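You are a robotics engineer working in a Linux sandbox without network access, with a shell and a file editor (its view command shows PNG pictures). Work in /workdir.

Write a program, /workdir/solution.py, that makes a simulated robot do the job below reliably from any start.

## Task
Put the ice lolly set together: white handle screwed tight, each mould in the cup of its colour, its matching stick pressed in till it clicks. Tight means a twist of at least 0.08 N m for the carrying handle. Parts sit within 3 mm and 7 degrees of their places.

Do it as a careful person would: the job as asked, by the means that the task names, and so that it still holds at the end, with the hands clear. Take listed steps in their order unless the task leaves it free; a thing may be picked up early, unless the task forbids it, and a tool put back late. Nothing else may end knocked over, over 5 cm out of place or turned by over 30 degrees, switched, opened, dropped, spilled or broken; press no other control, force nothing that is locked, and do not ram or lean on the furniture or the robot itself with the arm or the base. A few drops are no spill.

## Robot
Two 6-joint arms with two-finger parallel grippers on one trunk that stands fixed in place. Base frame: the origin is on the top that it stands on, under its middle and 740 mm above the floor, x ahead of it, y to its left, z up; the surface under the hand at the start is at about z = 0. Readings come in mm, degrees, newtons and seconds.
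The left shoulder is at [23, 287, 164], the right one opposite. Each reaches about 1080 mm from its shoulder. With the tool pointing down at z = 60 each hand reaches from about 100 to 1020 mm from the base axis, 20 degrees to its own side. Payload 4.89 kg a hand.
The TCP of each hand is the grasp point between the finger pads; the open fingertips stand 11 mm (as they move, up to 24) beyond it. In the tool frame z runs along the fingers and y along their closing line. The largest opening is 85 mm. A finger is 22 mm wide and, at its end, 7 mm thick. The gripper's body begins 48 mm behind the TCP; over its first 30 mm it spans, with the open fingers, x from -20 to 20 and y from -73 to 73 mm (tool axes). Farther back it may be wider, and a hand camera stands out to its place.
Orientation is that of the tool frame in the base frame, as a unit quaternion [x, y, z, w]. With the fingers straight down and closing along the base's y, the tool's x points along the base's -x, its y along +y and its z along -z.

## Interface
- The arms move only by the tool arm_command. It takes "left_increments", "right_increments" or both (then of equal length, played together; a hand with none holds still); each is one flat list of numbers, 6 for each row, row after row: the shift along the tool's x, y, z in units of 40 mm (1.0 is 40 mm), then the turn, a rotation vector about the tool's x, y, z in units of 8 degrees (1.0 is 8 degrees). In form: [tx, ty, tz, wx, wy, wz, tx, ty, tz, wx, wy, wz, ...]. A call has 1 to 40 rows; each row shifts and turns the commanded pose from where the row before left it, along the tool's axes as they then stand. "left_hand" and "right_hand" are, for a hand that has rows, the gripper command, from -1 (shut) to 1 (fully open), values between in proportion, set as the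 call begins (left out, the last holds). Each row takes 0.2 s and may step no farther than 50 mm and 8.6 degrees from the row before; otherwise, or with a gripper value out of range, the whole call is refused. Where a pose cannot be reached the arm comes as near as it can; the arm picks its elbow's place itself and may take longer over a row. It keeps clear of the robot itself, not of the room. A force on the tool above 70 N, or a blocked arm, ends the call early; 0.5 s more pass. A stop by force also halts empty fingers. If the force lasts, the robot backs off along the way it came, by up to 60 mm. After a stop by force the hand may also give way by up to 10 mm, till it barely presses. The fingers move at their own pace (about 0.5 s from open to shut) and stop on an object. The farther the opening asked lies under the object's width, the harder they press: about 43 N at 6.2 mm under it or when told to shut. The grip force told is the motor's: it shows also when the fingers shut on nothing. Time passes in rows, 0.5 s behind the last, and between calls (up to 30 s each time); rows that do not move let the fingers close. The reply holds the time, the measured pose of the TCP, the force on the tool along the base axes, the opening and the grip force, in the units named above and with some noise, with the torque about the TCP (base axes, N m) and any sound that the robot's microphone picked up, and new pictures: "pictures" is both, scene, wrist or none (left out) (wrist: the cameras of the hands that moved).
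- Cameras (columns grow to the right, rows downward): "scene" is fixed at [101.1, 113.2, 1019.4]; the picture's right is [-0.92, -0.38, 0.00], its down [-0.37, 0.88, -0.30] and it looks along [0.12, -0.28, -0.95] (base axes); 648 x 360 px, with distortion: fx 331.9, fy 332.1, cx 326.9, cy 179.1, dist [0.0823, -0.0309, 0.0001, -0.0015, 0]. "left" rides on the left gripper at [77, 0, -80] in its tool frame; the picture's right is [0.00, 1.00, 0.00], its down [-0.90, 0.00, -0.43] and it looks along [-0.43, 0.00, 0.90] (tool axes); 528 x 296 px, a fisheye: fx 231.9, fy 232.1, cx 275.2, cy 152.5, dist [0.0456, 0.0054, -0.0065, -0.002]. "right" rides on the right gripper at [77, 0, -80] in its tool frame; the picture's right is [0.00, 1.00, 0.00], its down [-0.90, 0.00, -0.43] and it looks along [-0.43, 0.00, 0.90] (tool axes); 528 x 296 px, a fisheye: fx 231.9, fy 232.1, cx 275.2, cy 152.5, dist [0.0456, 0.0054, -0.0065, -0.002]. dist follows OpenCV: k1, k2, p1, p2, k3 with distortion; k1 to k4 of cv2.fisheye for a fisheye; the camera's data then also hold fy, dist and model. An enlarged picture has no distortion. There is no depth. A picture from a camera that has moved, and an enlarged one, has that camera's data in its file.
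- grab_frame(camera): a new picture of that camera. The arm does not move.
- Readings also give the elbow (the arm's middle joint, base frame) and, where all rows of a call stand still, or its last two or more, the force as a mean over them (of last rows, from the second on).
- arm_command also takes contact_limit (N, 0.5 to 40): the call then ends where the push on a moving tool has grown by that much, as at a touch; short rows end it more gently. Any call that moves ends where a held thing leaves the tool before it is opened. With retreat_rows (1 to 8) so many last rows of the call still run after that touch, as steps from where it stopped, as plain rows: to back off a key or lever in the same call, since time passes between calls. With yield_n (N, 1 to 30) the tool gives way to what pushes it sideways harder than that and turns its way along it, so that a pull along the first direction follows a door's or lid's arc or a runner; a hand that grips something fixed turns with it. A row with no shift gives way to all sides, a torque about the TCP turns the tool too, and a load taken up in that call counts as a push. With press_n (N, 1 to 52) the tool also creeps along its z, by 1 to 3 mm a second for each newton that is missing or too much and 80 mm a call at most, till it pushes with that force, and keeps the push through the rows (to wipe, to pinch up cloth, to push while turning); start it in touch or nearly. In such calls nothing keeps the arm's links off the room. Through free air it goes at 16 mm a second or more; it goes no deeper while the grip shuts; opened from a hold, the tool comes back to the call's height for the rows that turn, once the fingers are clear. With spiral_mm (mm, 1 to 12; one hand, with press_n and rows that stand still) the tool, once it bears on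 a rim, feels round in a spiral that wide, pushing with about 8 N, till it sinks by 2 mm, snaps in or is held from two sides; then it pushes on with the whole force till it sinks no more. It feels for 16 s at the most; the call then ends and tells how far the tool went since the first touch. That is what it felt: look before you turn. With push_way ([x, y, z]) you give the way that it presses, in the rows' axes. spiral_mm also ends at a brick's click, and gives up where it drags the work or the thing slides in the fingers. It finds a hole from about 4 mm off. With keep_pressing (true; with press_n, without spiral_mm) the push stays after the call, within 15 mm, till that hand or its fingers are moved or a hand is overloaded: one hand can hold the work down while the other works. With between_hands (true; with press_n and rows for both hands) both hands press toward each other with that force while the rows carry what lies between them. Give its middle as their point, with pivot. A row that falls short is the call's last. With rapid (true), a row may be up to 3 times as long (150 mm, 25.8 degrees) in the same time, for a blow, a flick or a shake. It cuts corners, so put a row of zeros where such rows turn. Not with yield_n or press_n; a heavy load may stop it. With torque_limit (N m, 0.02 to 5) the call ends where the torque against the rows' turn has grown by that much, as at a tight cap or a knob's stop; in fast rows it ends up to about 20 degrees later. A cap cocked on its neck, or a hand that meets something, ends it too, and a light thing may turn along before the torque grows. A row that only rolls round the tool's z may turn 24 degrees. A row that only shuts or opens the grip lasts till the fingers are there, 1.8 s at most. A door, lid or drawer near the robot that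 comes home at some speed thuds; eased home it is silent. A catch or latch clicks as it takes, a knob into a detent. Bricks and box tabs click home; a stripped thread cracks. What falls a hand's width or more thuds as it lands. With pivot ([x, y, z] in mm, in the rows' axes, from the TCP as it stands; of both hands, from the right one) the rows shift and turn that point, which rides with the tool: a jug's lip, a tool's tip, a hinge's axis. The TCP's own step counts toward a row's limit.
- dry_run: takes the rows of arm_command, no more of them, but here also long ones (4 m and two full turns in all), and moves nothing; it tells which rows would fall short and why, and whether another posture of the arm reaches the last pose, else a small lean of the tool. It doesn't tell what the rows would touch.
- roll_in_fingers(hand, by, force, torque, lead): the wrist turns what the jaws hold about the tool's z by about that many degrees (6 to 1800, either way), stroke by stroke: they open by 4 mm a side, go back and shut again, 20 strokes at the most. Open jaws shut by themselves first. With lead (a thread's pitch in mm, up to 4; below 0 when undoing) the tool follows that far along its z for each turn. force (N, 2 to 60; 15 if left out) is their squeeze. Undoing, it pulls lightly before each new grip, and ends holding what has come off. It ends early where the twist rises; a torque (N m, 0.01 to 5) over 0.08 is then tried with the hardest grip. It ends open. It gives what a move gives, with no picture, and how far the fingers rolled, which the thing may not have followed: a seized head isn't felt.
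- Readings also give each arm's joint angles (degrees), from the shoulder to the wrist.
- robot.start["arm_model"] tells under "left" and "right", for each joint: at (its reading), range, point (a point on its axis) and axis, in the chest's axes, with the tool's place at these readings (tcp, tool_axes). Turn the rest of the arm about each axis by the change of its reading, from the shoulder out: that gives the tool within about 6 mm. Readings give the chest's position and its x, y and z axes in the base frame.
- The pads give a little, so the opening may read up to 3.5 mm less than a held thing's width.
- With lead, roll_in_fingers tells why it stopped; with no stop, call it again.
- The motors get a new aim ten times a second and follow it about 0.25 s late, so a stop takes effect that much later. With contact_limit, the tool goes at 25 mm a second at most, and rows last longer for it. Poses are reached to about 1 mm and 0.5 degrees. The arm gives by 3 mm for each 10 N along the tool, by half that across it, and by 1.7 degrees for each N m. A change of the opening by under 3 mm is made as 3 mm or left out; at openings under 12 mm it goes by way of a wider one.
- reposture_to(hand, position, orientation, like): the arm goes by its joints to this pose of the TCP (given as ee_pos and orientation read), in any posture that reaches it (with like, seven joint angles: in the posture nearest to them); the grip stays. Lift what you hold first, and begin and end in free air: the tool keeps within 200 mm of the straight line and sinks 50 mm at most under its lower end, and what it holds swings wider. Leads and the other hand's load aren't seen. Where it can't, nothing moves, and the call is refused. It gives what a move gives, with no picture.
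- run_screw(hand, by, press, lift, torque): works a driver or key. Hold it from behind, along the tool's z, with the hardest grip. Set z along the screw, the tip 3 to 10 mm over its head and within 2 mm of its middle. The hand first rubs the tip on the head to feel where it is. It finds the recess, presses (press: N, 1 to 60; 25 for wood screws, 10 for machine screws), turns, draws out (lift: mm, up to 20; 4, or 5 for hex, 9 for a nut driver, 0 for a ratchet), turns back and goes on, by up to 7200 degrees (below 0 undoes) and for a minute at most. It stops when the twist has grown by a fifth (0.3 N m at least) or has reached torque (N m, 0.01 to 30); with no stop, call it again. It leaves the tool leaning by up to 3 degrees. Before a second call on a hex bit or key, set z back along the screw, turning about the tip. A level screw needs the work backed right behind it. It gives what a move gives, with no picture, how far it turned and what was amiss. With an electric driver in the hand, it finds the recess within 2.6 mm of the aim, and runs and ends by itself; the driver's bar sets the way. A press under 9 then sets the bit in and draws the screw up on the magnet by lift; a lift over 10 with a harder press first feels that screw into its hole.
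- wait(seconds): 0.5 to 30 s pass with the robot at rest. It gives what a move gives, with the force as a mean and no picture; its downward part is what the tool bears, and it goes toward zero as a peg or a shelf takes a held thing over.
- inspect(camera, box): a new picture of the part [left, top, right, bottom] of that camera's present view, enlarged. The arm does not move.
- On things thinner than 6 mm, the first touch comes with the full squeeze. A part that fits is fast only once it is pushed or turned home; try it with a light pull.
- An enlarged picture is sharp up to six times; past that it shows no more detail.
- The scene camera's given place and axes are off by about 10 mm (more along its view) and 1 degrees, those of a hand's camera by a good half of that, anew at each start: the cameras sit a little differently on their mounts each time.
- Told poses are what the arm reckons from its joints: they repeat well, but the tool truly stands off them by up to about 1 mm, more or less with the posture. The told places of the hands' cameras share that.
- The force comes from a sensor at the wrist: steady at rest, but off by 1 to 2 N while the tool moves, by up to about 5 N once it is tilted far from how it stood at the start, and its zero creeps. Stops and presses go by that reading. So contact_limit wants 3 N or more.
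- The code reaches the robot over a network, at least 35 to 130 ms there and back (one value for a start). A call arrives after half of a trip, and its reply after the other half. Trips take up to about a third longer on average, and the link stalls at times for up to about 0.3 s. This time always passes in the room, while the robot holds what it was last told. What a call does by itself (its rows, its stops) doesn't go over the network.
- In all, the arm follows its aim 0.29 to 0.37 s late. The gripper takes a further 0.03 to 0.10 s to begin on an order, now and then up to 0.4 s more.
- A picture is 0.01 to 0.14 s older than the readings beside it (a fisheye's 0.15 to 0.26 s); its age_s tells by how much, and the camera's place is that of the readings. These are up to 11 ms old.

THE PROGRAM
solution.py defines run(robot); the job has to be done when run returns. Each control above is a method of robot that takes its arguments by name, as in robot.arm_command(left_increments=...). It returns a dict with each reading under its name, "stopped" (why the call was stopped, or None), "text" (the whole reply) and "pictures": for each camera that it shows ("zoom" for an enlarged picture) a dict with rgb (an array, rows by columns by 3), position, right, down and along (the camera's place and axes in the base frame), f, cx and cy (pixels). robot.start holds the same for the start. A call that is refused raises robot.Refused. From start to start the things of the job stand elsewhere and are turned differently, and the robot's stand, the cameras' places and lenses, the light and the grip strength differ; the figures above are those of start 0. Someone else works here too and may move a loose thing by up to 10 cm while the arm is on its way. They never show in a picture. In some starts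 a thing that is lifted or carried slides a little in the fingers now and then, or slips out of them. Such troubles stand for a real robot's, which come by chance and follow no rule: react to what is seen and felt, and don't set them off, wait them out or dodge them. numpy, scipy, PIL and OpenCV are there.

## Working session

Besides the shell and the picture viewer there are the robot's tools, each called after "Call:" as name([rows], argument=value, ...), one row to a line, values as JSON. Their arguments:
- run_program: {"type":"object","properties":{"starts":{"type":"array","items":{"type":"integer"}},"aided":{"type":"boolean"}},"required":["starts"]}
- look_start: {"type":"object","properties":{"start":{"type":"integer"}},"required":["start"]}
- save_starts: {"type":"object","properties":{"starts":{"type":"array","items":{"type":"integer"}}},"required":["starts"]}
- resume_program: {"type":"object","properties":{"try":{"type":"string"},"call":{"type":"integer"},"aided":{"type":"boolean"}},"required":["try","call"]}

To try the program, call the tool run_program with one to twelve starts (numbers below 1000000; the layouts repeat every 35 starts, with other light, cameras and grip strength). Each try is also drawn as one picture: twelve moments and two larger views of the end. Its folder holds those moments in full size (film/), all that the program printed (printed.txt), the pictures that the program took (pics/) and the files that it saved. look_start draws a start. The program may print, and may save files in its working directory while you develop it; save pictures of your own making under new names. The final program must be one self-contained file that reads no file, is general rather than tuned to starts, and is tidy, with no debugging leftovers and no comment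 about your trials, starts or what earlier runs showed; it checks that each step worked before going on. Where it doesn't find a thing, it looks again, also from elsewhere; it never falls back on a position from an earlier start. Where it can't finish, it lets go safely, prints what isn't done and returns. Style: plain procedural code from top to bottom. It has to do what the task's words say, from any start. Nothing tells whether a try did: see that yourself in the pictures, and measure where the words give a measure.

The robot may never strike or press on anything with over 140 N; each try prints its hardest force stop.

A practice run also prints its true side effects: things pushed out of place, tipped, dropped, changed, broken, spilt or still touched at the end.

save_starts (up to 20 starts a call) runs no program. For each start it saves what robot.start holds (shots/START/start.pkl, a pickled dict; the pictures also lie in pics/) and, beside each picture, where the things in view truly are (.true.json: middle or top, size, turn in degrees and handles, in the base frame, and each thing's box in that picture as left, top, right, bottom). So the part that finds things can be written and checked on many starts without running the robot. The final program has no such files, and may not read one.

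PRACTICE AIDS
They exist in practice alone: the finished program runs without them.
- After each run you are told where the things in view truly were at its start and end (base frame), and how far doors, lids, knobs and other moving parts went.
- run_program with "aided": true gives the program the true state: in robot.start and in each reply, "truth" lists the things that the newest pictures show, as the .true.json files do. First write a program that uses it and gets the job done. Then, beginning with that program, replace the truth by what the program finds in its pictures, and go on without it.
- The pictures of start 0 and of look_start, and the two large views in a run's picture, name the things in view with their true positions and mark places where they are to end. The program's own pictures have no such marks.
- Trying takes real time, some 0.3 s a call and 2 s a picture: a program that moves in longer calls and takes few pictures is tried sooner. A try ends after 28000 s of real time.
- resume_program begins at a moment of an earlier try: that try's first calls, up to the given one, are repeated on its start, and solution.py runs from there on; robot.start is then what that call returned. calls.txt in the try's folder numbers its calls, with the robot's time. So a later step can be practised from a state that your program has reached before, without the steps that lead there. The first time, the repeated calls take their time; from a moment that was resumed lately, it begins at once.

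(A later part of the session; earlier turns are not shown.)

Call:
run_program(starts=[306,307,308,309,310,311,312,313,314,315,316,317])

```text
start 306: the program ran to its end; ended at 844 s after 440 calls; force stops 0; side effects: none; picture: runs/041_start306/film.png
truly, at the start (base frame, mm): lolly stand middle [312.0, -49.0, 19.0], turned -86.0 degrees; yellow lolly mould middle [442.0, 15.0, 41.0], turned 174.0 degrees; green lolly mould middle [310.0, 112.0, 41.0], turned -124.0 degrees; orange lolly mould middle [283.0, 279.0, 41.0], turned -86.0 degrees; pink lolly mould middle [145.0, 173.0, 41.0], turned -81.0 degrees; blue lolly mould middle [510.0, 251.0, 41.0], turned 130.0 degrees; purple lolly mould middle [446.0, 99.0, 41.0], turned 152.0 degrees; carrying handle middle [317.0, 171.0, 16.0], turned -1.0 degrees; yellow lolly stick middle [487.0, -319.0, 23.0], turned 137.0 degrees; green lolly stick middle [130.0, -225.0, 24.0], turned 144.0 degrees; orange lolly stick middle [158.0, 61.0, 24.0], turned 79.0 degrees; pink lolly stick middle [220.0, -331.0, 24.0], turned 117.0 degrees; blue lolly stick middle [354.0, -389.0, 23.0], turned -83.0 degrees; purple lolly stick middle [136.0, -126.0, 24.0], turned 174.0 degrees; leaflet middle [599.0, -26.0, 133.0], turned -91.0 degrees; stick holder middle [344.0, -259.0, 31.0], turned -102.0 degrees
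truly, at the end (base frame, mm): lolly stand middle [312.0, -49.0, 19.0], turned -91.0 degrees; yellow lolly mould middle [311.0, -109.0, 49.0], turned 72.0 degrees; green lolly mould middle [364.0, -81.0, 49.0], turned 41.0 degrees; orange lolly mould middle [366.0, -20.0, 49.0], turned 117.0 degrees; pink lolly mould middle [313.0, 11.0, 49.0], turned -140.0 degrees; blue lolly mould middle [261.0, -18.0, 49.0], turned 92.0 degrees; purple lolly mould middle [260.0, -77.0, 49.0], turned -178.0 degrees; carrying handle middle [312.0, -49.0, 86.0], turned 101.0 degrees; yellow lolly stick middle [311.0, -109.0, 85.0], turned 89.0 degrees; green lolly stick middle [364.0, -81.0, 85.0], turned 88.0 degrees; orange lolly stick middle [366.0, -20.0, 85.0], turned 89.0 degrees; pink lolly stick middle [313.0, 11.0, 85.0], turned -92.0 degrees; blue lolly stick middle [261.0, -18.0, 85.0], turned -91.0 degrees; purple lolly stick middle [260.0, -77.0, 85.0], turned -91.0 degrees; stick holder middle [344.0, -259.0, 31.0], turned -102.0 degrees; small lemon half middle [350.0, 360.0, 18.0], turned -90.0 degrees
The set is put together.

start 307: the program ran to its end; ended at 858 s after 433 calls; force stops 0; side effects: none; picture: runs/041_start307/film.png
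truly, at the start (base frame, mm): lolly stand middle [300.0, 15.0, 19.0], turned -90.0 degrees; yellow lolly mould middle [170.0, 185.0, 41.0], turned 25.0 degrees; green lolly mould middle [362.0, 239.0, 41.0], turned 4.0 degrees; orange lolly mould middle [199.0, 299.0, 41.0], turned 120.0 degrees; pink lolly mould middle [264.0, 183.0, 41.0], turned -67.0 degrees; blue lolly mould middle [1.0, 175.0, 41.0], turned 12.0 degrees; purple lolly mould middle [153.0, -49.0, 41.0], turned 45.0 degrees; carrying handle middle [476.0, 204.0, 16.0], turned -88.0 degrees; yellow lolly stick middle [453.0, -92.0, 24.0], turned -94.0 degrees; green lolly stick middle [477.0, -235.0, 24.0], turned -90.0 degrees; orange lolly stick middle [428.0, 34.0, 24.0], turned 97.0 degrees; pink lolly stick middle [398.0, -257.0, 57.0], turned -88.0 degrees; blue lolly stick middle [143.0, -172.0, 24.0], turned 37.0 degrees; purple lolly stick middle [404.0, -349.0, 24.0], turned -63.0 degrees; leaflet middle [609.0, 15.0, 133.0], turned -90.0 degrees; stick holder middle [324.0, -224.0, 31.0], turned -88.0 degrees
truly, at the end (base frame, mm): lolly stand middle [301.0, 15.0, 19.0], turned -90.0 degrees; yellow lolly mould middle [301.0, -45.0, 49.0], turned 89.0 degrees; green lolly mould middle [353.0, -16.0, 49.0], turned 107.0 degrees; orange lolly mould middle [354.0, 44.0, 49.0], turned -94.0 degrees; pink lolly mould middle [301.0, 75.0, 49.0], turned 180.0 degrees; blue lolly mould middle [249.0, 44.0, 49.0], turned -4.0 degrees; purple lolly mould middle [249.0, -15.0, 49.0], turned 71.0 degrees; carrying handle middle [301.0, 15.0, 86.0], turned 135.0 degrees; yellow lolly stick middle [301.0, -45.0, 85.0], turned -90.0 degrees; green lolly stick middle [353.0, -16.0, 85.0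], turned -90.0 degrees; orange lolly stick middle [354.0, 44.0, 85.0], turned -90.0 degrees; pink lolly stick middle [301.0, 75.0, 85.0], turned -91.0 degrees; blue lolly stick middle [249.0, 44.0, 85.0], turned -90.0 degrees; purple lolly stick middle [249.0, -15.0, 85.0], turned 90.0 degrees; stick holder middle [324.0, -224.0, 31.0], turned -88.0 degrees; small lemon half middle [350.0, 410.0, 18.0], turned -90.0 degrees
The set is put together.

start 308: the program ran to its end; ended at 860 s after 443 calls; force stops 0; side effects: none; picture: runs/041_start308/film.png
truly, at the start (base frame, mm): lolly stand middle [300.0, -35.0, 19.0], turned -90.0 degrees; yellow lolly mould middle [176.0, 228.0, 41.0], turned -6.0 degrees; green lolly mould middle [454.0, 122.0, 41.0], turned 148.0 degrees; orange lolly mould middle [460.0, 243.0, 41.0], turned 166.0 degrees; pink lolly mould middle [306.0, 109.0, 41.0], turned 165.0 degrees; blue lolly mould middle [202.0, 149.0, 41.0], turned -116.0 degrees; purple lolly mould middle [388.0, 122.0, 41.0], turned 17.0 degrees; carrying handle middle [262.0, 288.0, 16.0], turned -65.0 degrees; yellow lolly stick middle [463.0, -293.0, 24.0], turned 137.0 degrees; green lolly stick middle [165.0, -123.0, 24.0], turned -46.0 degrees; orange lolly stick middle [445.0, -105.0, 24.0], turned 9.0 degrees; pink lolly stick middle [465.0, -195.0, 23.0], turned -127.0 degrees; blue lolly stick middle [307.0, -356.0, 24.0], turned 158.0 degrees; purple lolly stick middle [167.0, -184.0, 24.0], turned 17.0 degrees; leaflet middle [613.0, -9.0, 133.0], turned -90.0 degrees; stick holder middle [310.0, -250.0, 31.0], turned -90.0 degrees
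truly, at the end (base frame, mm): lolly stand middle [300.0, -34.0, 19.0], turned -91.0 degrees; yellow lolly mould middle [298.0, -95.0, 49.0], turned 0.0 degrees; green lolly mould middle [352.0, -66.0, 49.0], turned -97.0 degrees; orange lolly mould middle [353.0, -5.0, 49.0], turned -76.0 degrees; pink lolly mould middle [301.0, 25.0, 49.0], turned 14.0 degrees; blue lolly mould middle [248.0, -3.0, 49.0], turned 157.0 degrees; purple lolly mould middle [247.0, -64.0, 49.0], turned -29.0 degrees; carrying handle middle [300.0, -34.0, 86.0], turned 103.0 degrees; yellow lolly stick middle [298.0, -95.0, 85.0], turned -91.0 degrees; green lolly stick middle [352.0, -66.0, 85.0], turned -91.0 degrees; orange lolly stick middle [353.0, -5.0, 85.0], turned -91.0 degrees; pink lolly stick middle [301.0, 25.0, 85.0], turned 89.0 degrees; blue lolly stick middle [248.0, -3.0, 85.0], turned 89.0 degrees; purple lolly stick middle [247.0, -64.0, 85.0], turned 89.0 degrees; stick holder middle [310.0, -250.0, 31.0], turned -90.0 degrees; small lemon half middle [350.0, 360.0, 18.0], turned -90.0 degrees
The set is put together.

start 309: the program ran to its end; ended at 839 s after 430 calls; force stops 0; side effects: none; picture: runs/041_start309/film.png
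truly, at the start (base frame, mm): lolly stand middle [244.0, 5.0, 19.0], turned -48.0 degrees; yellow lolly mould middle [225.0, 256.0, 41.0], turned 92.0 degrees; green lolly mould middle [250.0, 383.0, 41.0], turned 171.0 degrees; orange lolly mould middle [77.0, 101.0, 41.0], turned 34.0 degrees; pink lolly mould middle [404.0, 232.0, 41.0], turned 124.0 degrees; blue lolly mould middle [439.0, 117.0, 41.0], turned 109.0 degrees; purple lolly mould middle [298.0, 216.0, 41.0], turned 134.0 degrees; carrying handle middle [451.0, -61.0, 15.0], turned 39.0 degrees; yellow lolly stick middle [253.0, -313.0, 24.0], turned 71.0 degrees; green lolly stick middle [238.0, -236.0, 57.0], turned -90.0 degrees; orange lolly stick middle [466.0, -238.0, 23.0], turned 130.0 degrees; pink lolly stick middle [399.0, 22.0, 23.0], turned 135.0 degrees; blue lolly stick middle [151.0, -226.0, 23.0], turned -149.0 degrees; purple lolly stick middle [404.0, -310.0, 24.0], turned 128.0 degrees; leaflet middle [609.0, 15.0, 133.0], turned -90.0 degrees; stick holder middle [310.0, -200.0, 31.0], turned -90.0 degrees
truly, at the end (base frame, mm): lolly stand middle [245.0, 5.0, 19.0], turned -49.0 degrees; yellow lolly mould middle [285.0, -40.0, 49.0], turned -8.0 degrees; green lolly mould middle [304.0, 17.0, 49.0], turned 115.0 degrees; orange lolly mould middle [265.0, 62.0, 49.0], turned 105.0 degrees; pink lolly mould middle [206.0, 51.0, 49.0], turned -148.0 degrees; blue lolly mould middle [186.0, -6.0, 49.0], turned -106.0 degrees; purple lolly mould middle [226.0, -52.0, 49.0], turned -38.0 degrees; carrying handle middle [245.0, 5.0, 86.0], turned -146.0 degrees; yellow lolly stick middle [285.0, -40.0, 85.0], turned 131.0 degrees; green lolly stick middle [304.0, 17.0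, 85.0], turned 131.0 degrees; orange lolly stick middle [265.0, 62.0, 85.0], turned 131.0 degrees; pink lolly stick middle [206.0, 51.0, 85.0], turned -50.0 degrees; blue lolly stick middle [186.0, -6.0, 85.0], turned -49.0 degrees; purple lolly stick middle [226.0, -52.0, 85.0], turned -49.0 degrees; stick holder middle [310.0, -200.0, 31.0], turned -90.0 degrees; small lemon half middle [350.0, 410.0, 18.0], turned -90.0 degrees
The set is put together.

start 310: the program ran to its end; ended at 852 s after 444 calls; force stops 0; side effects: none; picture: runs/041_start310/film.png
truly, at the start (base frame, mm): lolly stand middle [307.0, -43.0, 19.0], turned 86.0 degrees; yellow lolly mould middle [411.0, 92.0, 41.0], turned 95.0 degrees; green lolly mould middle [161.0, 205.0, 41.0], turned 135.0 degrees; orange lolly mould middle [289.0, 118.0, 41.0], turned 61.0 degrees; pink lolly mould middle [466.0, -10.0, 41.0], turned 76.0 degrees; blue lolly mould middle [470.0, 73.0, 41.0], turned -82.0 degrees; purple lolly mould middle [106.0, -68.0, 41.0], turned 138.0 degrees; carrying handle middle [357.0, 245.0, 16.0], turned -54.0 degrees; yellow lolly stick middle [485.0, -310.0, 24.0], turned -2.0 degrees; green lolly stick middle [147.0, -220.0, 24.0], turned -5.0 degrees; orange lolly stick middle [383.0, -342.0, 23.0], turned 81.0 degrees; pink lolly stick middle [457.0, -108.0, 23.0], turned -50.0 degrees; blue lolly stick middle [463.0, -203.0, 24.0], turned 82.0 degrees; purple lolly stick middle [174.0, 53.0, 24.0], turned 95.0 degrees; leaflet middle [618.0, -29.0, 133.0], turned -90.0 degrees; stick holder middle [310.0, -239.0, 31.0], turned -92.0 degrees
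truly, at the end (base frame, mm): lolly stand middle [307.0, -44.0, 19.0], turned 86.0 degrees; yellow lolly mould middle [311.0, 15.0, 49.0], turned 63.0 degrees; green lolly mould middle [256.0, -11.0, 49.0], turned 178.0 degrees; orange lolly mould middle [252.0, -71.0, 49.0], turned 159.0 degrees; pink lolly mould middle [303.0, -104.0, 49.0], turned -6.0 degrees; blue lolly mould middle [357.0, -78.0, 49.0], turned 146.0 degrees; purple lolly mould middle [361.0, -18.0, 49.0], turned 147.0 degrees; carrying handle middle [307.0, -44.0, 86.0], turned 101.0 degrees; yellow lolly stick middle [311.0, 15.0, 85.0], turned -94.0 degrees; green lolly stick middle [256.0, -11.0, 85.0], turned -93.0 degrees; orange lolly stick middle [252.0, -71.0, 85.0], turned -93.0 degrees; pink lolly stick middle [303.0, -104.0, 85.0], turned 86.0 degrees; blue lolly stick middle [357.0, -78.0, 85.0], turned 86.0 degrees; purple lolly stick middle [361.0, -18.0, 85.0], turned 86.0 degrees; stick holder middle [310.0, -239.0, 31.0], turned -92.0 degrees; small lemon half middle [350.0, 360.0, 18.0], turned -90.0 degrees
The set is put together.

start 311: the program ran to its end; ended at 866 s after 441 calls; force stops 0; side effects: none; picture: runs/041_start311/film.png
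truly, at the start (base frame, mm): lolly stand middle [300.0, -35.0, 19.0], turned -90.0 degrees; yellow lolly mould middle [184.0, 217.0, 41.0], turned -79.0 degrees; green lolly mould middle [209.0, 127.0, 41.0], turned -89.0 degrees; orange lolly mould middle [380.0, 96.0, 41.0], turned -56.0 degrees; pink lolly mould middle [249.0, 314.0, 41.0], turned -65.0 degrees; blue lolly mould middle [324.0, 224.0, 41.0], turned -40.0 degrees; purple lolly mould middle [301.0, 142.0, 41.0], turned -93.0 degrees; carrying handle middle [132.0, -27.0, 16.0], turned 133.0 degrees; yellow lolly stick middle [265.0, -367.0, 24.0], turned -173.0 degrees; green lolly stick middle [474.0, -87.0, 24.0], turned -37.0 degrees; orange lolly stick middle [452.0, -174.0, 24.0], turned -91.0 degrees; pink lolly stick middle [155.0, -175.0, 24.0], turned -83.0 degrees; blue lolly stick middle [147.0, -306.0, 24.0], turned -147.0 degrees; purple lolly stick middle [452.0, -241.0, 24.0], turned 128.0 degrees; leaflet middle [610.0, -27.0, 133.0], turned -90.0 degrees; small lemon half middle [350.0, 360.0, 18.0], turned -90.0 degrees
truly, at the end (base frame, mm): lolly stand middle [300.0, -35.0, 19.0], turned -90.0 degrees; yellow lolly mould middle [300.0, -96.0, 49.0], turned 32.0 degrees; green lolly mould middle [353.0, -66.0, 49.0], turned 114.0 degrees; orange lolly mould middle [353.0, -6.0, 49.0], turned -154.0 degrees; pink lolly mould middle [301.0, 24.0, 49.0], turned 156.0 degrees; blue lolly mould middle [249.0, -6.0, 49.0], turned -31.0 degrees; purple lolly mould middle [248.0, -65.0, 49.0], turned -36.0 degrees; carrying handle middle [300.0, -35.0, 86.0], turned -135.0 degrees; yellow lolly stick middle [300.0, -96.0, 85.0], turned 90.0 degrees; green lolly stick middle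 [353.0, -66.0, 85.0], turned 90.0 degrees; orange lolly stick middle [353.0, -6.0, 85.0], turned 90.0 degrees; pink lolly stick middle [301.0, 24.0, 85.0], turned -90.0 degrees; blue lolly stick middle [249.0, -6.0, 85.0], turned -90.0 degrees; purple lolly stick middle [248.0, -65.0, 85.0], turned -90.0 degrees; stick holder middle [310.0, -241.0, 31.0], turned -90.0 degrees; small lemon half middle [350.0, 360.0, 18.0], turned -90.0 degrees
The set is put together.

start 312: the program ran to its end; ended at 905 s after 471 calls; force stops 0; side effects: none; picture: runs/041_start312/film.png
truly, at the start (base frame, mm): lolly stand middle [209.0, -9.0, 19.0], turned -14.0 degrees; yellow lolly mould middle [96.0, 169.0, 41.0], turned 145.0 degrees; green lolly mould middle [337.0, 238.0, 41.0], turned 127.0 degrees; orange lolly mould middle [245.0, 207.0, 41.0], turned 177.0 degrees; pink lolly mould middle [339.0, 332.0, 41.0], turned 112.0 degrees; blue lolly mould middle [184.0, 183.0, 41.0], turned -82.0 degrees; purple lolly mould middle [203.0, 353.0, 41.0], turned 48.0 degrees; carrying handle middle [398.0, 67.0, 16.0], turned -119.0 degrees; yellow lolly stick middle [382.0, -164.0, 57.0], turned -90.0 degrees; green lolly stick middle [464.0, -233.0, 23.0], turned 134.0 degrees; orange lolly stick middle [158.0, -238.0, 24.0], turned 3.0 degrees; pink lolly stick middle [271.0, -333.0, 24.0], turned -52.0 degrees; blue lolly stick middle [417.0, -25.0, 24.0], turned 78.0 degrees; purple lolly stick middle [366.0, -333.0, 24.0], turned -65.0 degrees; leaflet middle [609.0, 15.0, 133.0], turned -90.0 degrees; small lemon half middle [350.0, 410.0, 18.0], turned -90.0 degrees
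truly, at the end (base frame, mm): lolly stand middle [211.0, -9.0, 19.0], turned -18.0 degrees; yellow lolly mould middle [267.0, -27.0, 49.0], turned -114.0 degrees; green lolly mould middle [256.0, 32.0, 49.0], turned -104.0 degrees; orange lolly mould middle [198.0, 50.0, 49.0], turned 53.0 degrees; pink lolly mould middle [154.0, 9.0, 49.0], turned -13.0 degrees; blue lolly mould middle [167.0, -50.0, 49.0], turned -107.0 degrees; purple lolly mould middle [223.0, -68.0, 49.0], turned -8.0 degrees; carrying handle middle [211.0, -9.0, 86.0], turned 159.0 degrees; yellow lolly stick middle [267.0, -27.0, 85.0], turned 149.0 degrees; green lolly stick middle [256.0, 32.0, 85.0], turned -18.0 degrees; orange lolly stick middle [198.0, 50.0, 85.0], turned -18.0 degrees; pink lolly stick middle [154.0, 9.0, 85.0], turned -18.0 degrees; blue lolly stick middle [166.0, -50.0, 85.0], turned 163.0 degrees; purple lolly stick middle [223.0, -68.0, 85.0], turned 162.0 degrees; stick holder middle [310.0, -200.0, 31.0], turned -90.0 degrees; small lemon half middle [350.0, 410.0, 18.0], turned -90.0 degrees
pink stick: the pink stick has left the right hand
The set is put together.

start 313: the program ran to its end; ended at 1142 s after 545 calls; force stops 0; side effects: none; picture: runs/041_start313/film.png
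truly, at the start (base frame, mm): lolly stand middle [206.0, -101.0, 19.0], turned -166.0 degrees; yellow lolly mould middle [355.0, 109.0, 41.0], turned -93.0 degrees; green lolly mould middle [458.0, 24.0, 41.0], turned -110.0 degrees; orange lolly mould middle [413.0, 126.0, 41.0], turned 10.0 degrees; pink lolly mould middle [456.0, -55.0, 41.0], turned -100.0 degrees; blue lolly mould middle [391.0, 228.0, 41.0], turned -59.0 degrees; purple lolly mould middle [67.0, 82.0, 41.0], turned 48.0 degrees; carrying handle middle [430.0, -166.0, 16.0], turned -40.0 degrees; yellow lolly stick middle [451.0, -374.0, 24.0], turned 85.0 degrees; green lolly stick middle [124.0, -276.0, 24.0], turned 139.0 degrees; orange lolly stick middle [331.0, -409.0, 24.0], turned -17.0 degrees; pink lolly stick middle [240.0, -418.0, 23.0], turned 14.0 degrees; blue lolly stick middle [310.0, -336.0, 57.0], turned -90.0 degrees; purple lolly stick middle [371.0, -34.0, 23.0], turned -136.0 degrees; leaflet middle [609.0, -85.0, 133.0], turned -90.0 degrees; stick holder middle [310.0, -300.0, 31.0], turned -90.0 degrees
truly, at the end (base frame, mm): lolly stand middle [206.0, -101.0, 19.0], turned -168.0 degrees; yellow lolly mould middle [147.0, -115.0, 49.0], turned -93.0 degrees; green lolly mould middle [188.0, -159.0, 49.0], turned 36.0 degrees; orange lolly mould middle [246.0, -146.0, 49.0], turned 137.0 degrees; pink lolly mould middle [264.0, -89.0, 49.0], turned 168.0 degrees; blue lolly mould middle [225.0, -45.0, 49.0], turned 174.0 degrees; purple lolly mould middle [165.0, -57.0, 49.0], turned -179.0 degrees; carrying handle middle [206.0, -101.0, 86.0], turned -108.0 degrees; yellow lolly stick middle [147.0, -115.0, 85.0], turned 12.0 degrees; green lolly stick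 middle [188.0, -159.0, 85.0], turned 13.0 degrees; orange lolly stick middle [246.0, -146.0, 85.0], turned 12.0 degrees; pink lolly stick middle [234.0, -370.0, 23.0], turned 27.0 degrees; blue lolly stick middle [225.0, -45.0, 85.0], turned -168.0 degrees; purple lolly stick middle [165.0, -57.0, 85.0], turned -168.0 degrees; stick holder middle [310.0, -300.0, 31.0], turned -90.0 degrees; small lemon half middle [350.0, 310.0, 18.0], turned -90.0 degrees
pink stick: the pink stick has left the right hand
pink stick: no way to take hold of the pink stick
pink stick: no way to take hold of the pink stick
pink stick: no way to take hold of the pink stick
pink stick: no way to take hold of the pink stick
pink stick: no way to take hold of the pink stick
pink stick: no way to take hold of the pink stick
pink stick: no way to take hold of the pink stick
Not done: pink stick

start 314: the program ran to its end; ended at 888 s after 445 calls; force stops 0; side effects: none; picture: runs/041_start314/film.png
truly, at the start (base frame, mm): lolly stand middle [286.0, -37.0, 19.0], turned 1.0 degrees; yellow lolly mould middle [446.0, 67.0, 41.0], turned -128.0 degrees; orange lolly mould middle [267.0, 272.0, 41.0], turned 86.0 degrees; pink lolly mould middle [519.0, 219.0, 41.0], turned -168.0 degrees; blue lolly mould middle [456.0, 155.0, 41.0], turned -71.0 degrees; purple lolly mould middle [183.0, 291.0, 41.0], turned -28.0 degrees; carrying handle middle [348.0, 141.0, 16.0], turned -130.0 degrees; yellow lolly stick middle [370.0, -368.0, 24.0], turned -141.0 degrees; orange lolly stick middle [456.0, -186.0, 24.0], turned -117.0 degrees; pink lolly stick middle [456.0, -60.0, 24.0], turned -64.0 degrees; blue lolly stick middle [468.0, -257.0, 24.0], turned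 -82.0 degrees; purple lolly stick middle [200.0, -393.0, 24.0], turned -100.0 degrees; leaflet middle [609.0, -35.0, 133.0], turned -90.0 degrees; small lemon half middle [350.0, 360.0, 18.0], turned -90.0 degrees; pulp strainer middle [405.0, 475.0, 15.0], turned -90.0 degrees
truly, at the end (base frame, mm): lolly stand middle [285.0, -37.0, 19.0], turned -3.0 degrees; yellow lolly mould middle [345.0, -40.0, 49.0], turned 8.0 degrees; green lolly mould middle [317.0, 14.0, 49.0], turned -31.0 degrees; orange lolly mould middle [258.0, 17.0, 49.0], turned -42.0 degrees; pink lolly mould middle [225.0, -34.0, 49.0], turned 122.0 degrees; blue lolly mould middle [253.0, -88.0, 49.0], turned -66.0 degrees; purple lolly mould middle [313.0, -91.0, 49.0], turned -12.0 degrees; carrying handle middle [285.0, -37.0, 86.0], turned 118.0 degrees; yellow lolly stick middle [345.0, -40.0, 85.0], turned 177.0 degrees; green lolly stick middle [317.0, 14.0, 85.0], turned -2.0 degrees; orange lolly stick middle [258.0, 17.0, 85.0], turned -3.0 degrees; pink lolly stick middle [225.0, -34.0, 85.0], turned -3.0 degrees; blue lolly stick middle [253.0, -88.0, 85.0], turned 177.0 degrees; purple lolly stick middle [313.0, -91.0, 85.0], turned 177.0 degrees; small lemon half middle [350.0, 360.0, 18.0], turned -90.0 degrees; stick holder middle [271.0, -239.0, 31.0], turned -92.0 degrees
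The set is put together.

start 315: the program ran to its end; ended at 921 s after 448 calls; force stops 0; side effects: none; picture: runs/041_start315/film.png
truly, at the start (base frame, mm): lolly stand middle [277.0, -111.0, 19.0], turned -87.0 degrees; yellow lolly mould middle [343.0, 61.0, 41.0], turned -66.0 degrees; green lolly mould middle [125.0, -188.0, 41.0], turned -98.0 degrees; orange lolly mould middle [303.0, 170.0, 41.0], turned 74.0 degrees; pink lolly mould middle [148.0, 122.0, 41.0], turned 82.0 degrees; blue lolly mould middle [140.0, -70.0, 41.0], turned -138.0 degrees; purple lolly mould middle [484.0, 144.0, 41.0], turned -77.0 degrees; carrying handle middle [440.0, 30.0, 16.0], turned 50.0 degrees; yellow lolly stick middle [474.0, -272.0, 24.0], turned 23.0 degrees; green lolly stick middle [147.0, -256.0, 24.0], turned 178.0 degrees; orange lolly stick middle [399.0, -465.0, 24.0], turned 100.0 degrees; pink lolly stick middle [246.0, -461.0, 24.0], turned 168.0 degrees; blue lolly stick middle [466.0, -128.0, 24.0], turned -102.0 degrees; purple lolly stick middle [486.0, -368.0, 24.0], turned 2.0 degrees; leaflet middle [613.0, -135.0, 133.0], turned -90.0 degrees; stick holder middle [314.0, -350.0, 31.0], turned -90.0 degrees
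truly, at the end (base frame, mm): lolly stand middle [277.0, -112.0, 19.0], turned -88.0 degrees; yellow lolly mould middle [279.0, -172.0, 49.0], turned -173.0 degrees; green lolly mould middle [331.0, -140.0, 49.0], turned -51.0 degrees; orange lolly mould middle [328.0, -81.0, 49.0], turned 101.0 degrees; pink lolly mould middle [275.0, -51.0, 49.0], turned -159.0 degrees; blue lolly mould middle [225.0, -84.0, 49.0], turned 65.0 degrees; purple lolly mould middle [225.0, -144.0, 49.0], turned 102.0 degrees; carrying handle middle [277.0, -112.0, 86.0], turned -166.0 degrees; yellow lolly stick middle [279.0, -172.0, 85.0], turned 92.0 degrees; green lolly stick middle [331.0, -140.0, 85.0], turned 92.0 degrees; orange lolly stick middle [328.0, -81.0, 85.0], turned -89.0 degrees; pink lolly stick middle [275.0, -51.0, 85.0], turned -88.0 degrees; blue lolly stick middle [225.0, -84.0, 85.0], turned -88.0 degrees; purple lolly stick middle [225.0, -144.0, 85.0], turned 92.0 degrees; stick holder middle [314.0, -350.0, 31.0], turned -90.0 degrees; pulp strainer middle [405.0, 375.0, 15.0], turned -90.0 degrees
The set is put together.

start 316: the program ran to its end; ended at 854 s after 432 calls; force stops 0; side effects: none; picture: runs/041_start316/film.png
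truly, at the start (base frame, mm): lolly stand middle [308.0, -11.0, 19.0], turned -89.0 degrees; yellow lolly mould middle [224.0, 141.0, 41.0], turned 49.0 degrees; green lolly mould middle [482.0, 306.0, 41.0], turned 98.0 degrees; orange lolly mould middle [326.0, 298.0, 41.0], turned 159.0 degrees; pink lolly mould middle [317.0, 129.0, 41.0], turned 123.0 degrees; blue lolly mould middle [351.0, 224.0, 41.0], turned -103.0 degrees; purple lolly mould middle [131.0, 200.0, 41.0], turned -159.0 degrees; carrying handle middle [455.0, 180.0, 16.0], turned -121.0 degrees; yellow lolly stick middle [456.0, -9.0, 24.0], turned -101.0 degrees; green lolly stick middle [146.0, -245.0, 24.0], turned 140.0 degrees; orange lolly stick middle [450.0, -207.0, 23.0], turned -132.0 degrees; pink lolly stick middle [137.0, -157.0, 24.0], turned -170.0 degrees; blue lolly stick middle [139.0, -11.0, 23.0], turned -120.0 degrees; purple lolly stick middle [238.0, -164.0, 57.0], turned -90.0 degrees; leaflet middle [617.0, 23.0, 133.0], turned -91.0 degrees; small lemon half middle [350.0, 410.0, 18.0], turned -90.0 degrees
truly, at the end (base frame, mm): lolly stand middle [308.0, -12.0, 19.0], turned -89.0 degrees; yellow lolly mould middle [309.0, -73.0, 49.0], turned 20.0 degrees; green lolly mould middle [361.0, -42.0, 49.0], turned 106.0 degrees; orange lolly mould middle [361.0, 19.0, 49.0], turned -136.0 degrees; pink lolly mould middle [308.0, 48.0, 49.0], turned -76.0 degrees; blue lolly mould middle [256.0, 18.0, 49.0], turned 85.0 degrees; purple lolly mould middle [257.0, -43.0, 49.0], turned 112.0 degrees; carrying handle middle [308.0, -12.0, 86.0], turned 122.0 degrees; yellow lolly stick middle [309.0, -73.0, 85.0], turned 91.0 degrees; green lolly stick middle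 [361.0, -42.0, 85.0], turned 90.0 degrees; orange lolly stick middle [361.0, 19.0, 85.0], turned 91.0 degrees; pink lolly stick middle [308.0, 48.0, 85.0], turned 91.0 degrees; blue lolly stick middle [256.0, 18.0, 85.0], turned -90.0 degrees; purple lolly stick middle [257.0, -43.0, 85.0], turned -90.0 degrees; stick holder middle [310.0, -200.0, 31.0], turned -90.0 degrees; small lemon half middle [350.0, 410.0, 18.0], turned -90.0 degrees
The set is put together.

start 317: the program ran to its end; ended at 841 s after 433 calls; force stops 0; side effects: none; picture: runs/041_start317/film.png
truly, at the start (base frame, mm): lolly stand middle [240.0, 0.0, 19.0], turned -97.0 degrees; yellow lolly mould middle [168.0, 181.0, 41.0], turned -137.0 degrees; green lolly mould middle [367.0, 307.0, 41.0], turned 135.0 degrees; orange lolly mould middle [95.0, 74.0, 41.0], turned -55.0 degrees; pink lolly mould middle [251.0, 240.0, 41.0], turned -88.0 degrees; blue lolly mould middle [183.0, 301.0, 41.0], turned 122.0 degrees; purple lolly mould middle [386.0, 189.0, 41.0], turned 67.0 degrees; carrying handle middle [303.0, 176.0, 16.0], turned 34.0 degrees; yellow lolly stick middle [332.0, -164.0, 57.0], turned -90.0 degrees; green lolly stick middle [231.0, -328.0, 24.0], turned -77.0 degrees; orange lolly stick middle [328.0, -318.0, 24.0], turned 99.0 degrees; pink lolly stick middle [420.0, -176.0, 21.0], turned 108.0 degrees; blue lolly stick middle [84.0, -207.0, 23.0], turned 80.0 degrees; purple lolly stick middle [418.0, -29.0, 23.0], turned 105.0 degrees; leaflet middle [559.0, 15.0, 133.0], turned -90.0 degrees; stick holder middle [260.0, -200.0, 31.0], turned -90.0 degrees
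truly, at the end (base frame, mm): lolly stand middle [240.0, 0.0, 19.0], turned -98.0 degrees; yellow lolly mould middle [232.0, -59.0, 49.0], turned -34.0 degrees; green lolly mould middle [287.0, -36.0, 49.0], turned -81.0 degrees; orange lolly mould middle [295.0, 22.0, 49.0], turned -142.0 degrees; pink lolly mould middle [248.0, 59.0, 49.0], turned -168.0 degrees; blue lolly mould middle [192.0, 37.0, 49.0], turned -22.0 degrees; purple lolly mould middle [184.0, -22.0, 49.0], turned 97.0 degrees; carrying handle middle [240.0, 0.0, 86.0], turned -74.0 degrees; yellow lolly stick middle [232.0, -59.0, 85.0], turned 82.0 degrees; green lolly stick middle [287.0, -36.0, 85.0], turned 82.0 degrees; orange lolly stick middle [295.0, 22.0, 85.0], turned 82.0 degrees; pink lolly stick middle [248.0, 59.0, 85.0], turned -98.0 degrees; blue lolly stick middle [192.0, 37.0, 85.0], turned -98.0 degrees; purple lolly stick middle [184.0, -22.0, 85.0], turned 83.0 degrees; small lemon half middle [300.0, 410.0, 18.0], turned -90.0 degrees; stick holder middle [260.0, -200.0, 31.0], turned -90.0 degrees
The set is put together.
```

```bash
cd /workdir && cmp solution.py solution_040.py && echo same && ls runs | tail -20 && ls runs/041_start313 && cat runs/041_start313/printed.txt
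```

```text
same
040_start282
040_start289
040_start292
040_start294
040_start296
040_start299
040_start301
040_start305
041_start306
041_start307
041_start308
041_start309
041_start310
041_start311
041_start312
041_start313
041_start314
041_start315
041_start316
041_start317
calls.txt
film
film.png
pics
printed.txt
solution.py
pink stick: the pink stick has left the right hand
pink stick: no way to take hold of the pink stick
pink stick: no way to take hold of the pink stick
pink stick: no way to take hold of the pink stick
pink stick: no way to take hold of the pink stick
pink stick: no way to take hold of the pink stick
pink stick: no way to take hold of the pink stick
pink stick: no way to take hold of the pink stick
Not done: pink stick
```

View /workdir/runs/041_start313/film.png

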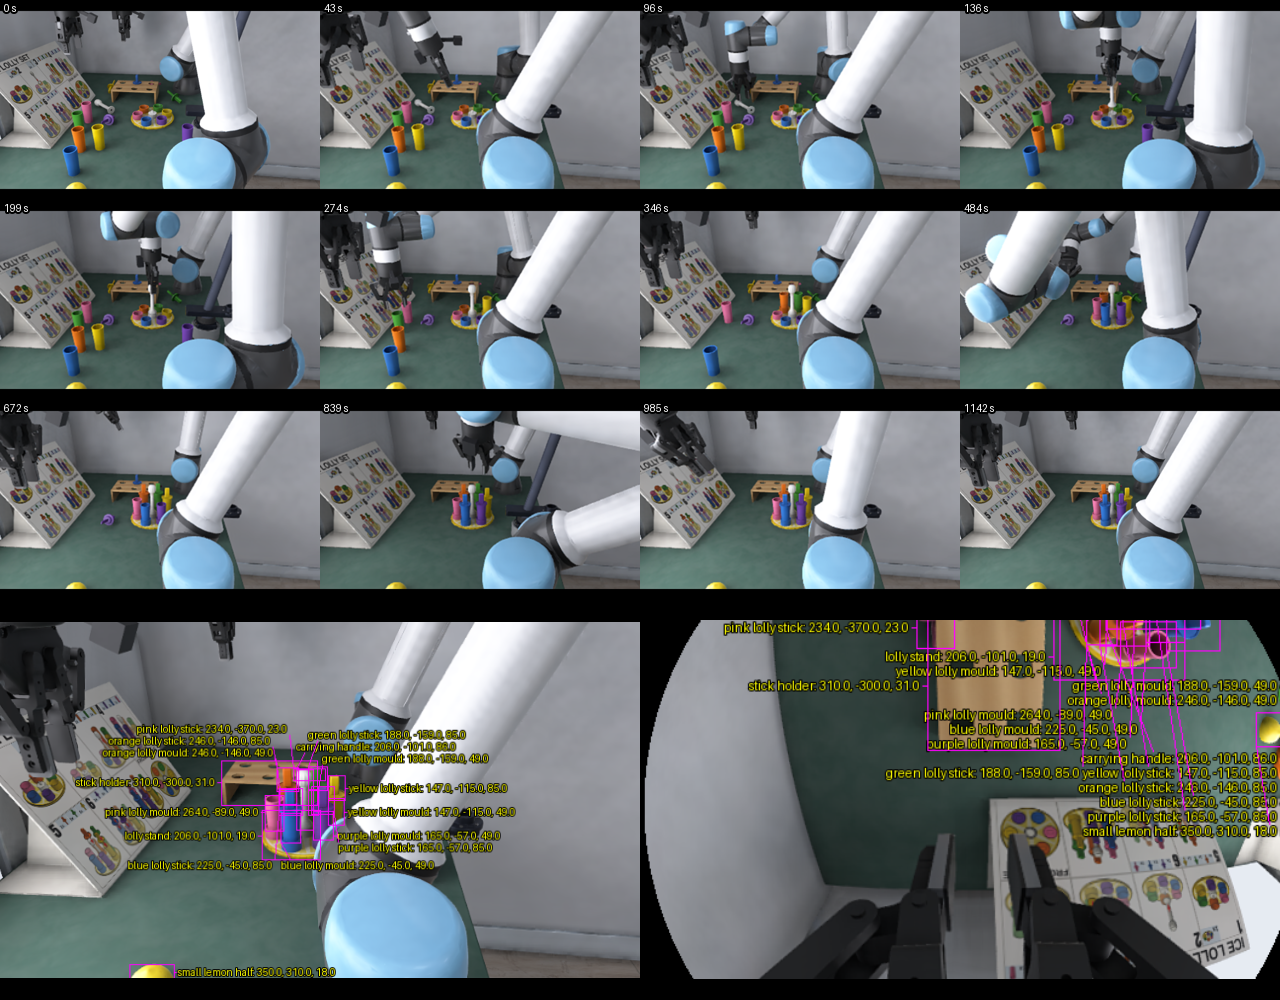

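```bash
cd /workdir && ls runs/041_start313/pics | wc -l && ls runs/041_start313/pics | grep png | tail -60 | tr '\n' ' ' && cat mont.py && tail -5 runs/041_start313/calls.txt
```

```text
280
449_zoom.png 457_zoom.png 459_zoom.png 466_zoom.png 470_left.png 472_left.png 475_left.png 477_left.png 480_right.png 482_right.png 484_right.png 486_right.png 489_right.png 491_right.png 494_right.png 496_right.png 499_left.png 501_left.png 503_left.png 505_left.png 508_left.png 510_left.png 512_left.png 515_left.png 518_right.png 520_right.png 522_right.png 524_right.png 527_right.png 529_right.png 531_right.png 533_right.png 537_left.png 539_left.png 541_left.png 543_left.png 546_left.png 548_left.png 550_left.png 552_left.png 555_right.png 557_right.png 560_right.png 562_right.png 565_right.png 567_right.png 569_right.png 571_right.png 574_left.png 576_left.png 578_left.png 580_left.png 584_left.png 586_left.png 588_left.png 590_left.png 593_right.png 595_right.png 597_right.png 599_right.png import sys,glob,cv2,numpy as np,json
run,lo,hi=sys.argv[1],int(sys.argv[2]),int(sys.argv[3]); pat=sys.argv[4] if len(sys.argv)>4 else 'zoom'
fs=[f for f in sorted(glob.glob(f'runs/{run}/pics/*.png'),key=lambda f:int(f.split('/')[-1].split('_')[0])) if lo<=int(f.split('/')[-1].split('_')[0])<=hi and pat in f.split('/')[-1]]
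print([f.split('/')[-1] for f in fs])
ts=[]
for f in fs[:12]:
    im=cv2.imread(f);h,w=im.shape[:2];s=min(320/w,310/h);im=cv2.resize(im,(int(w*s),int(h*s)),interpolation=cv2.INTER_AREA)
    t=np.zeros((310,320,3),np.uint8);t[:im.shape[0],:im.shape[1]]=im;cv2.putText(t,f.split('/')[-1][:-4],(4,18),0,0.6,(0,0,255),2);ts.append(t)
while len(ts)%4: ts.append(ts[0]*0)
cv2.imwrite(sys.argv[5] if len(sys.argv)>5 else 'tmp_a.png',np.vstack([np.hstack(ts[i:i+4]) for i in range(0,len(ts),4)]))
541 1131.0 s arm_command
542 1131.2 s grab_frame
543 1135.3 s arm_command
544 1135.4 s grab_frame
545 1142.4 s arm_command
```

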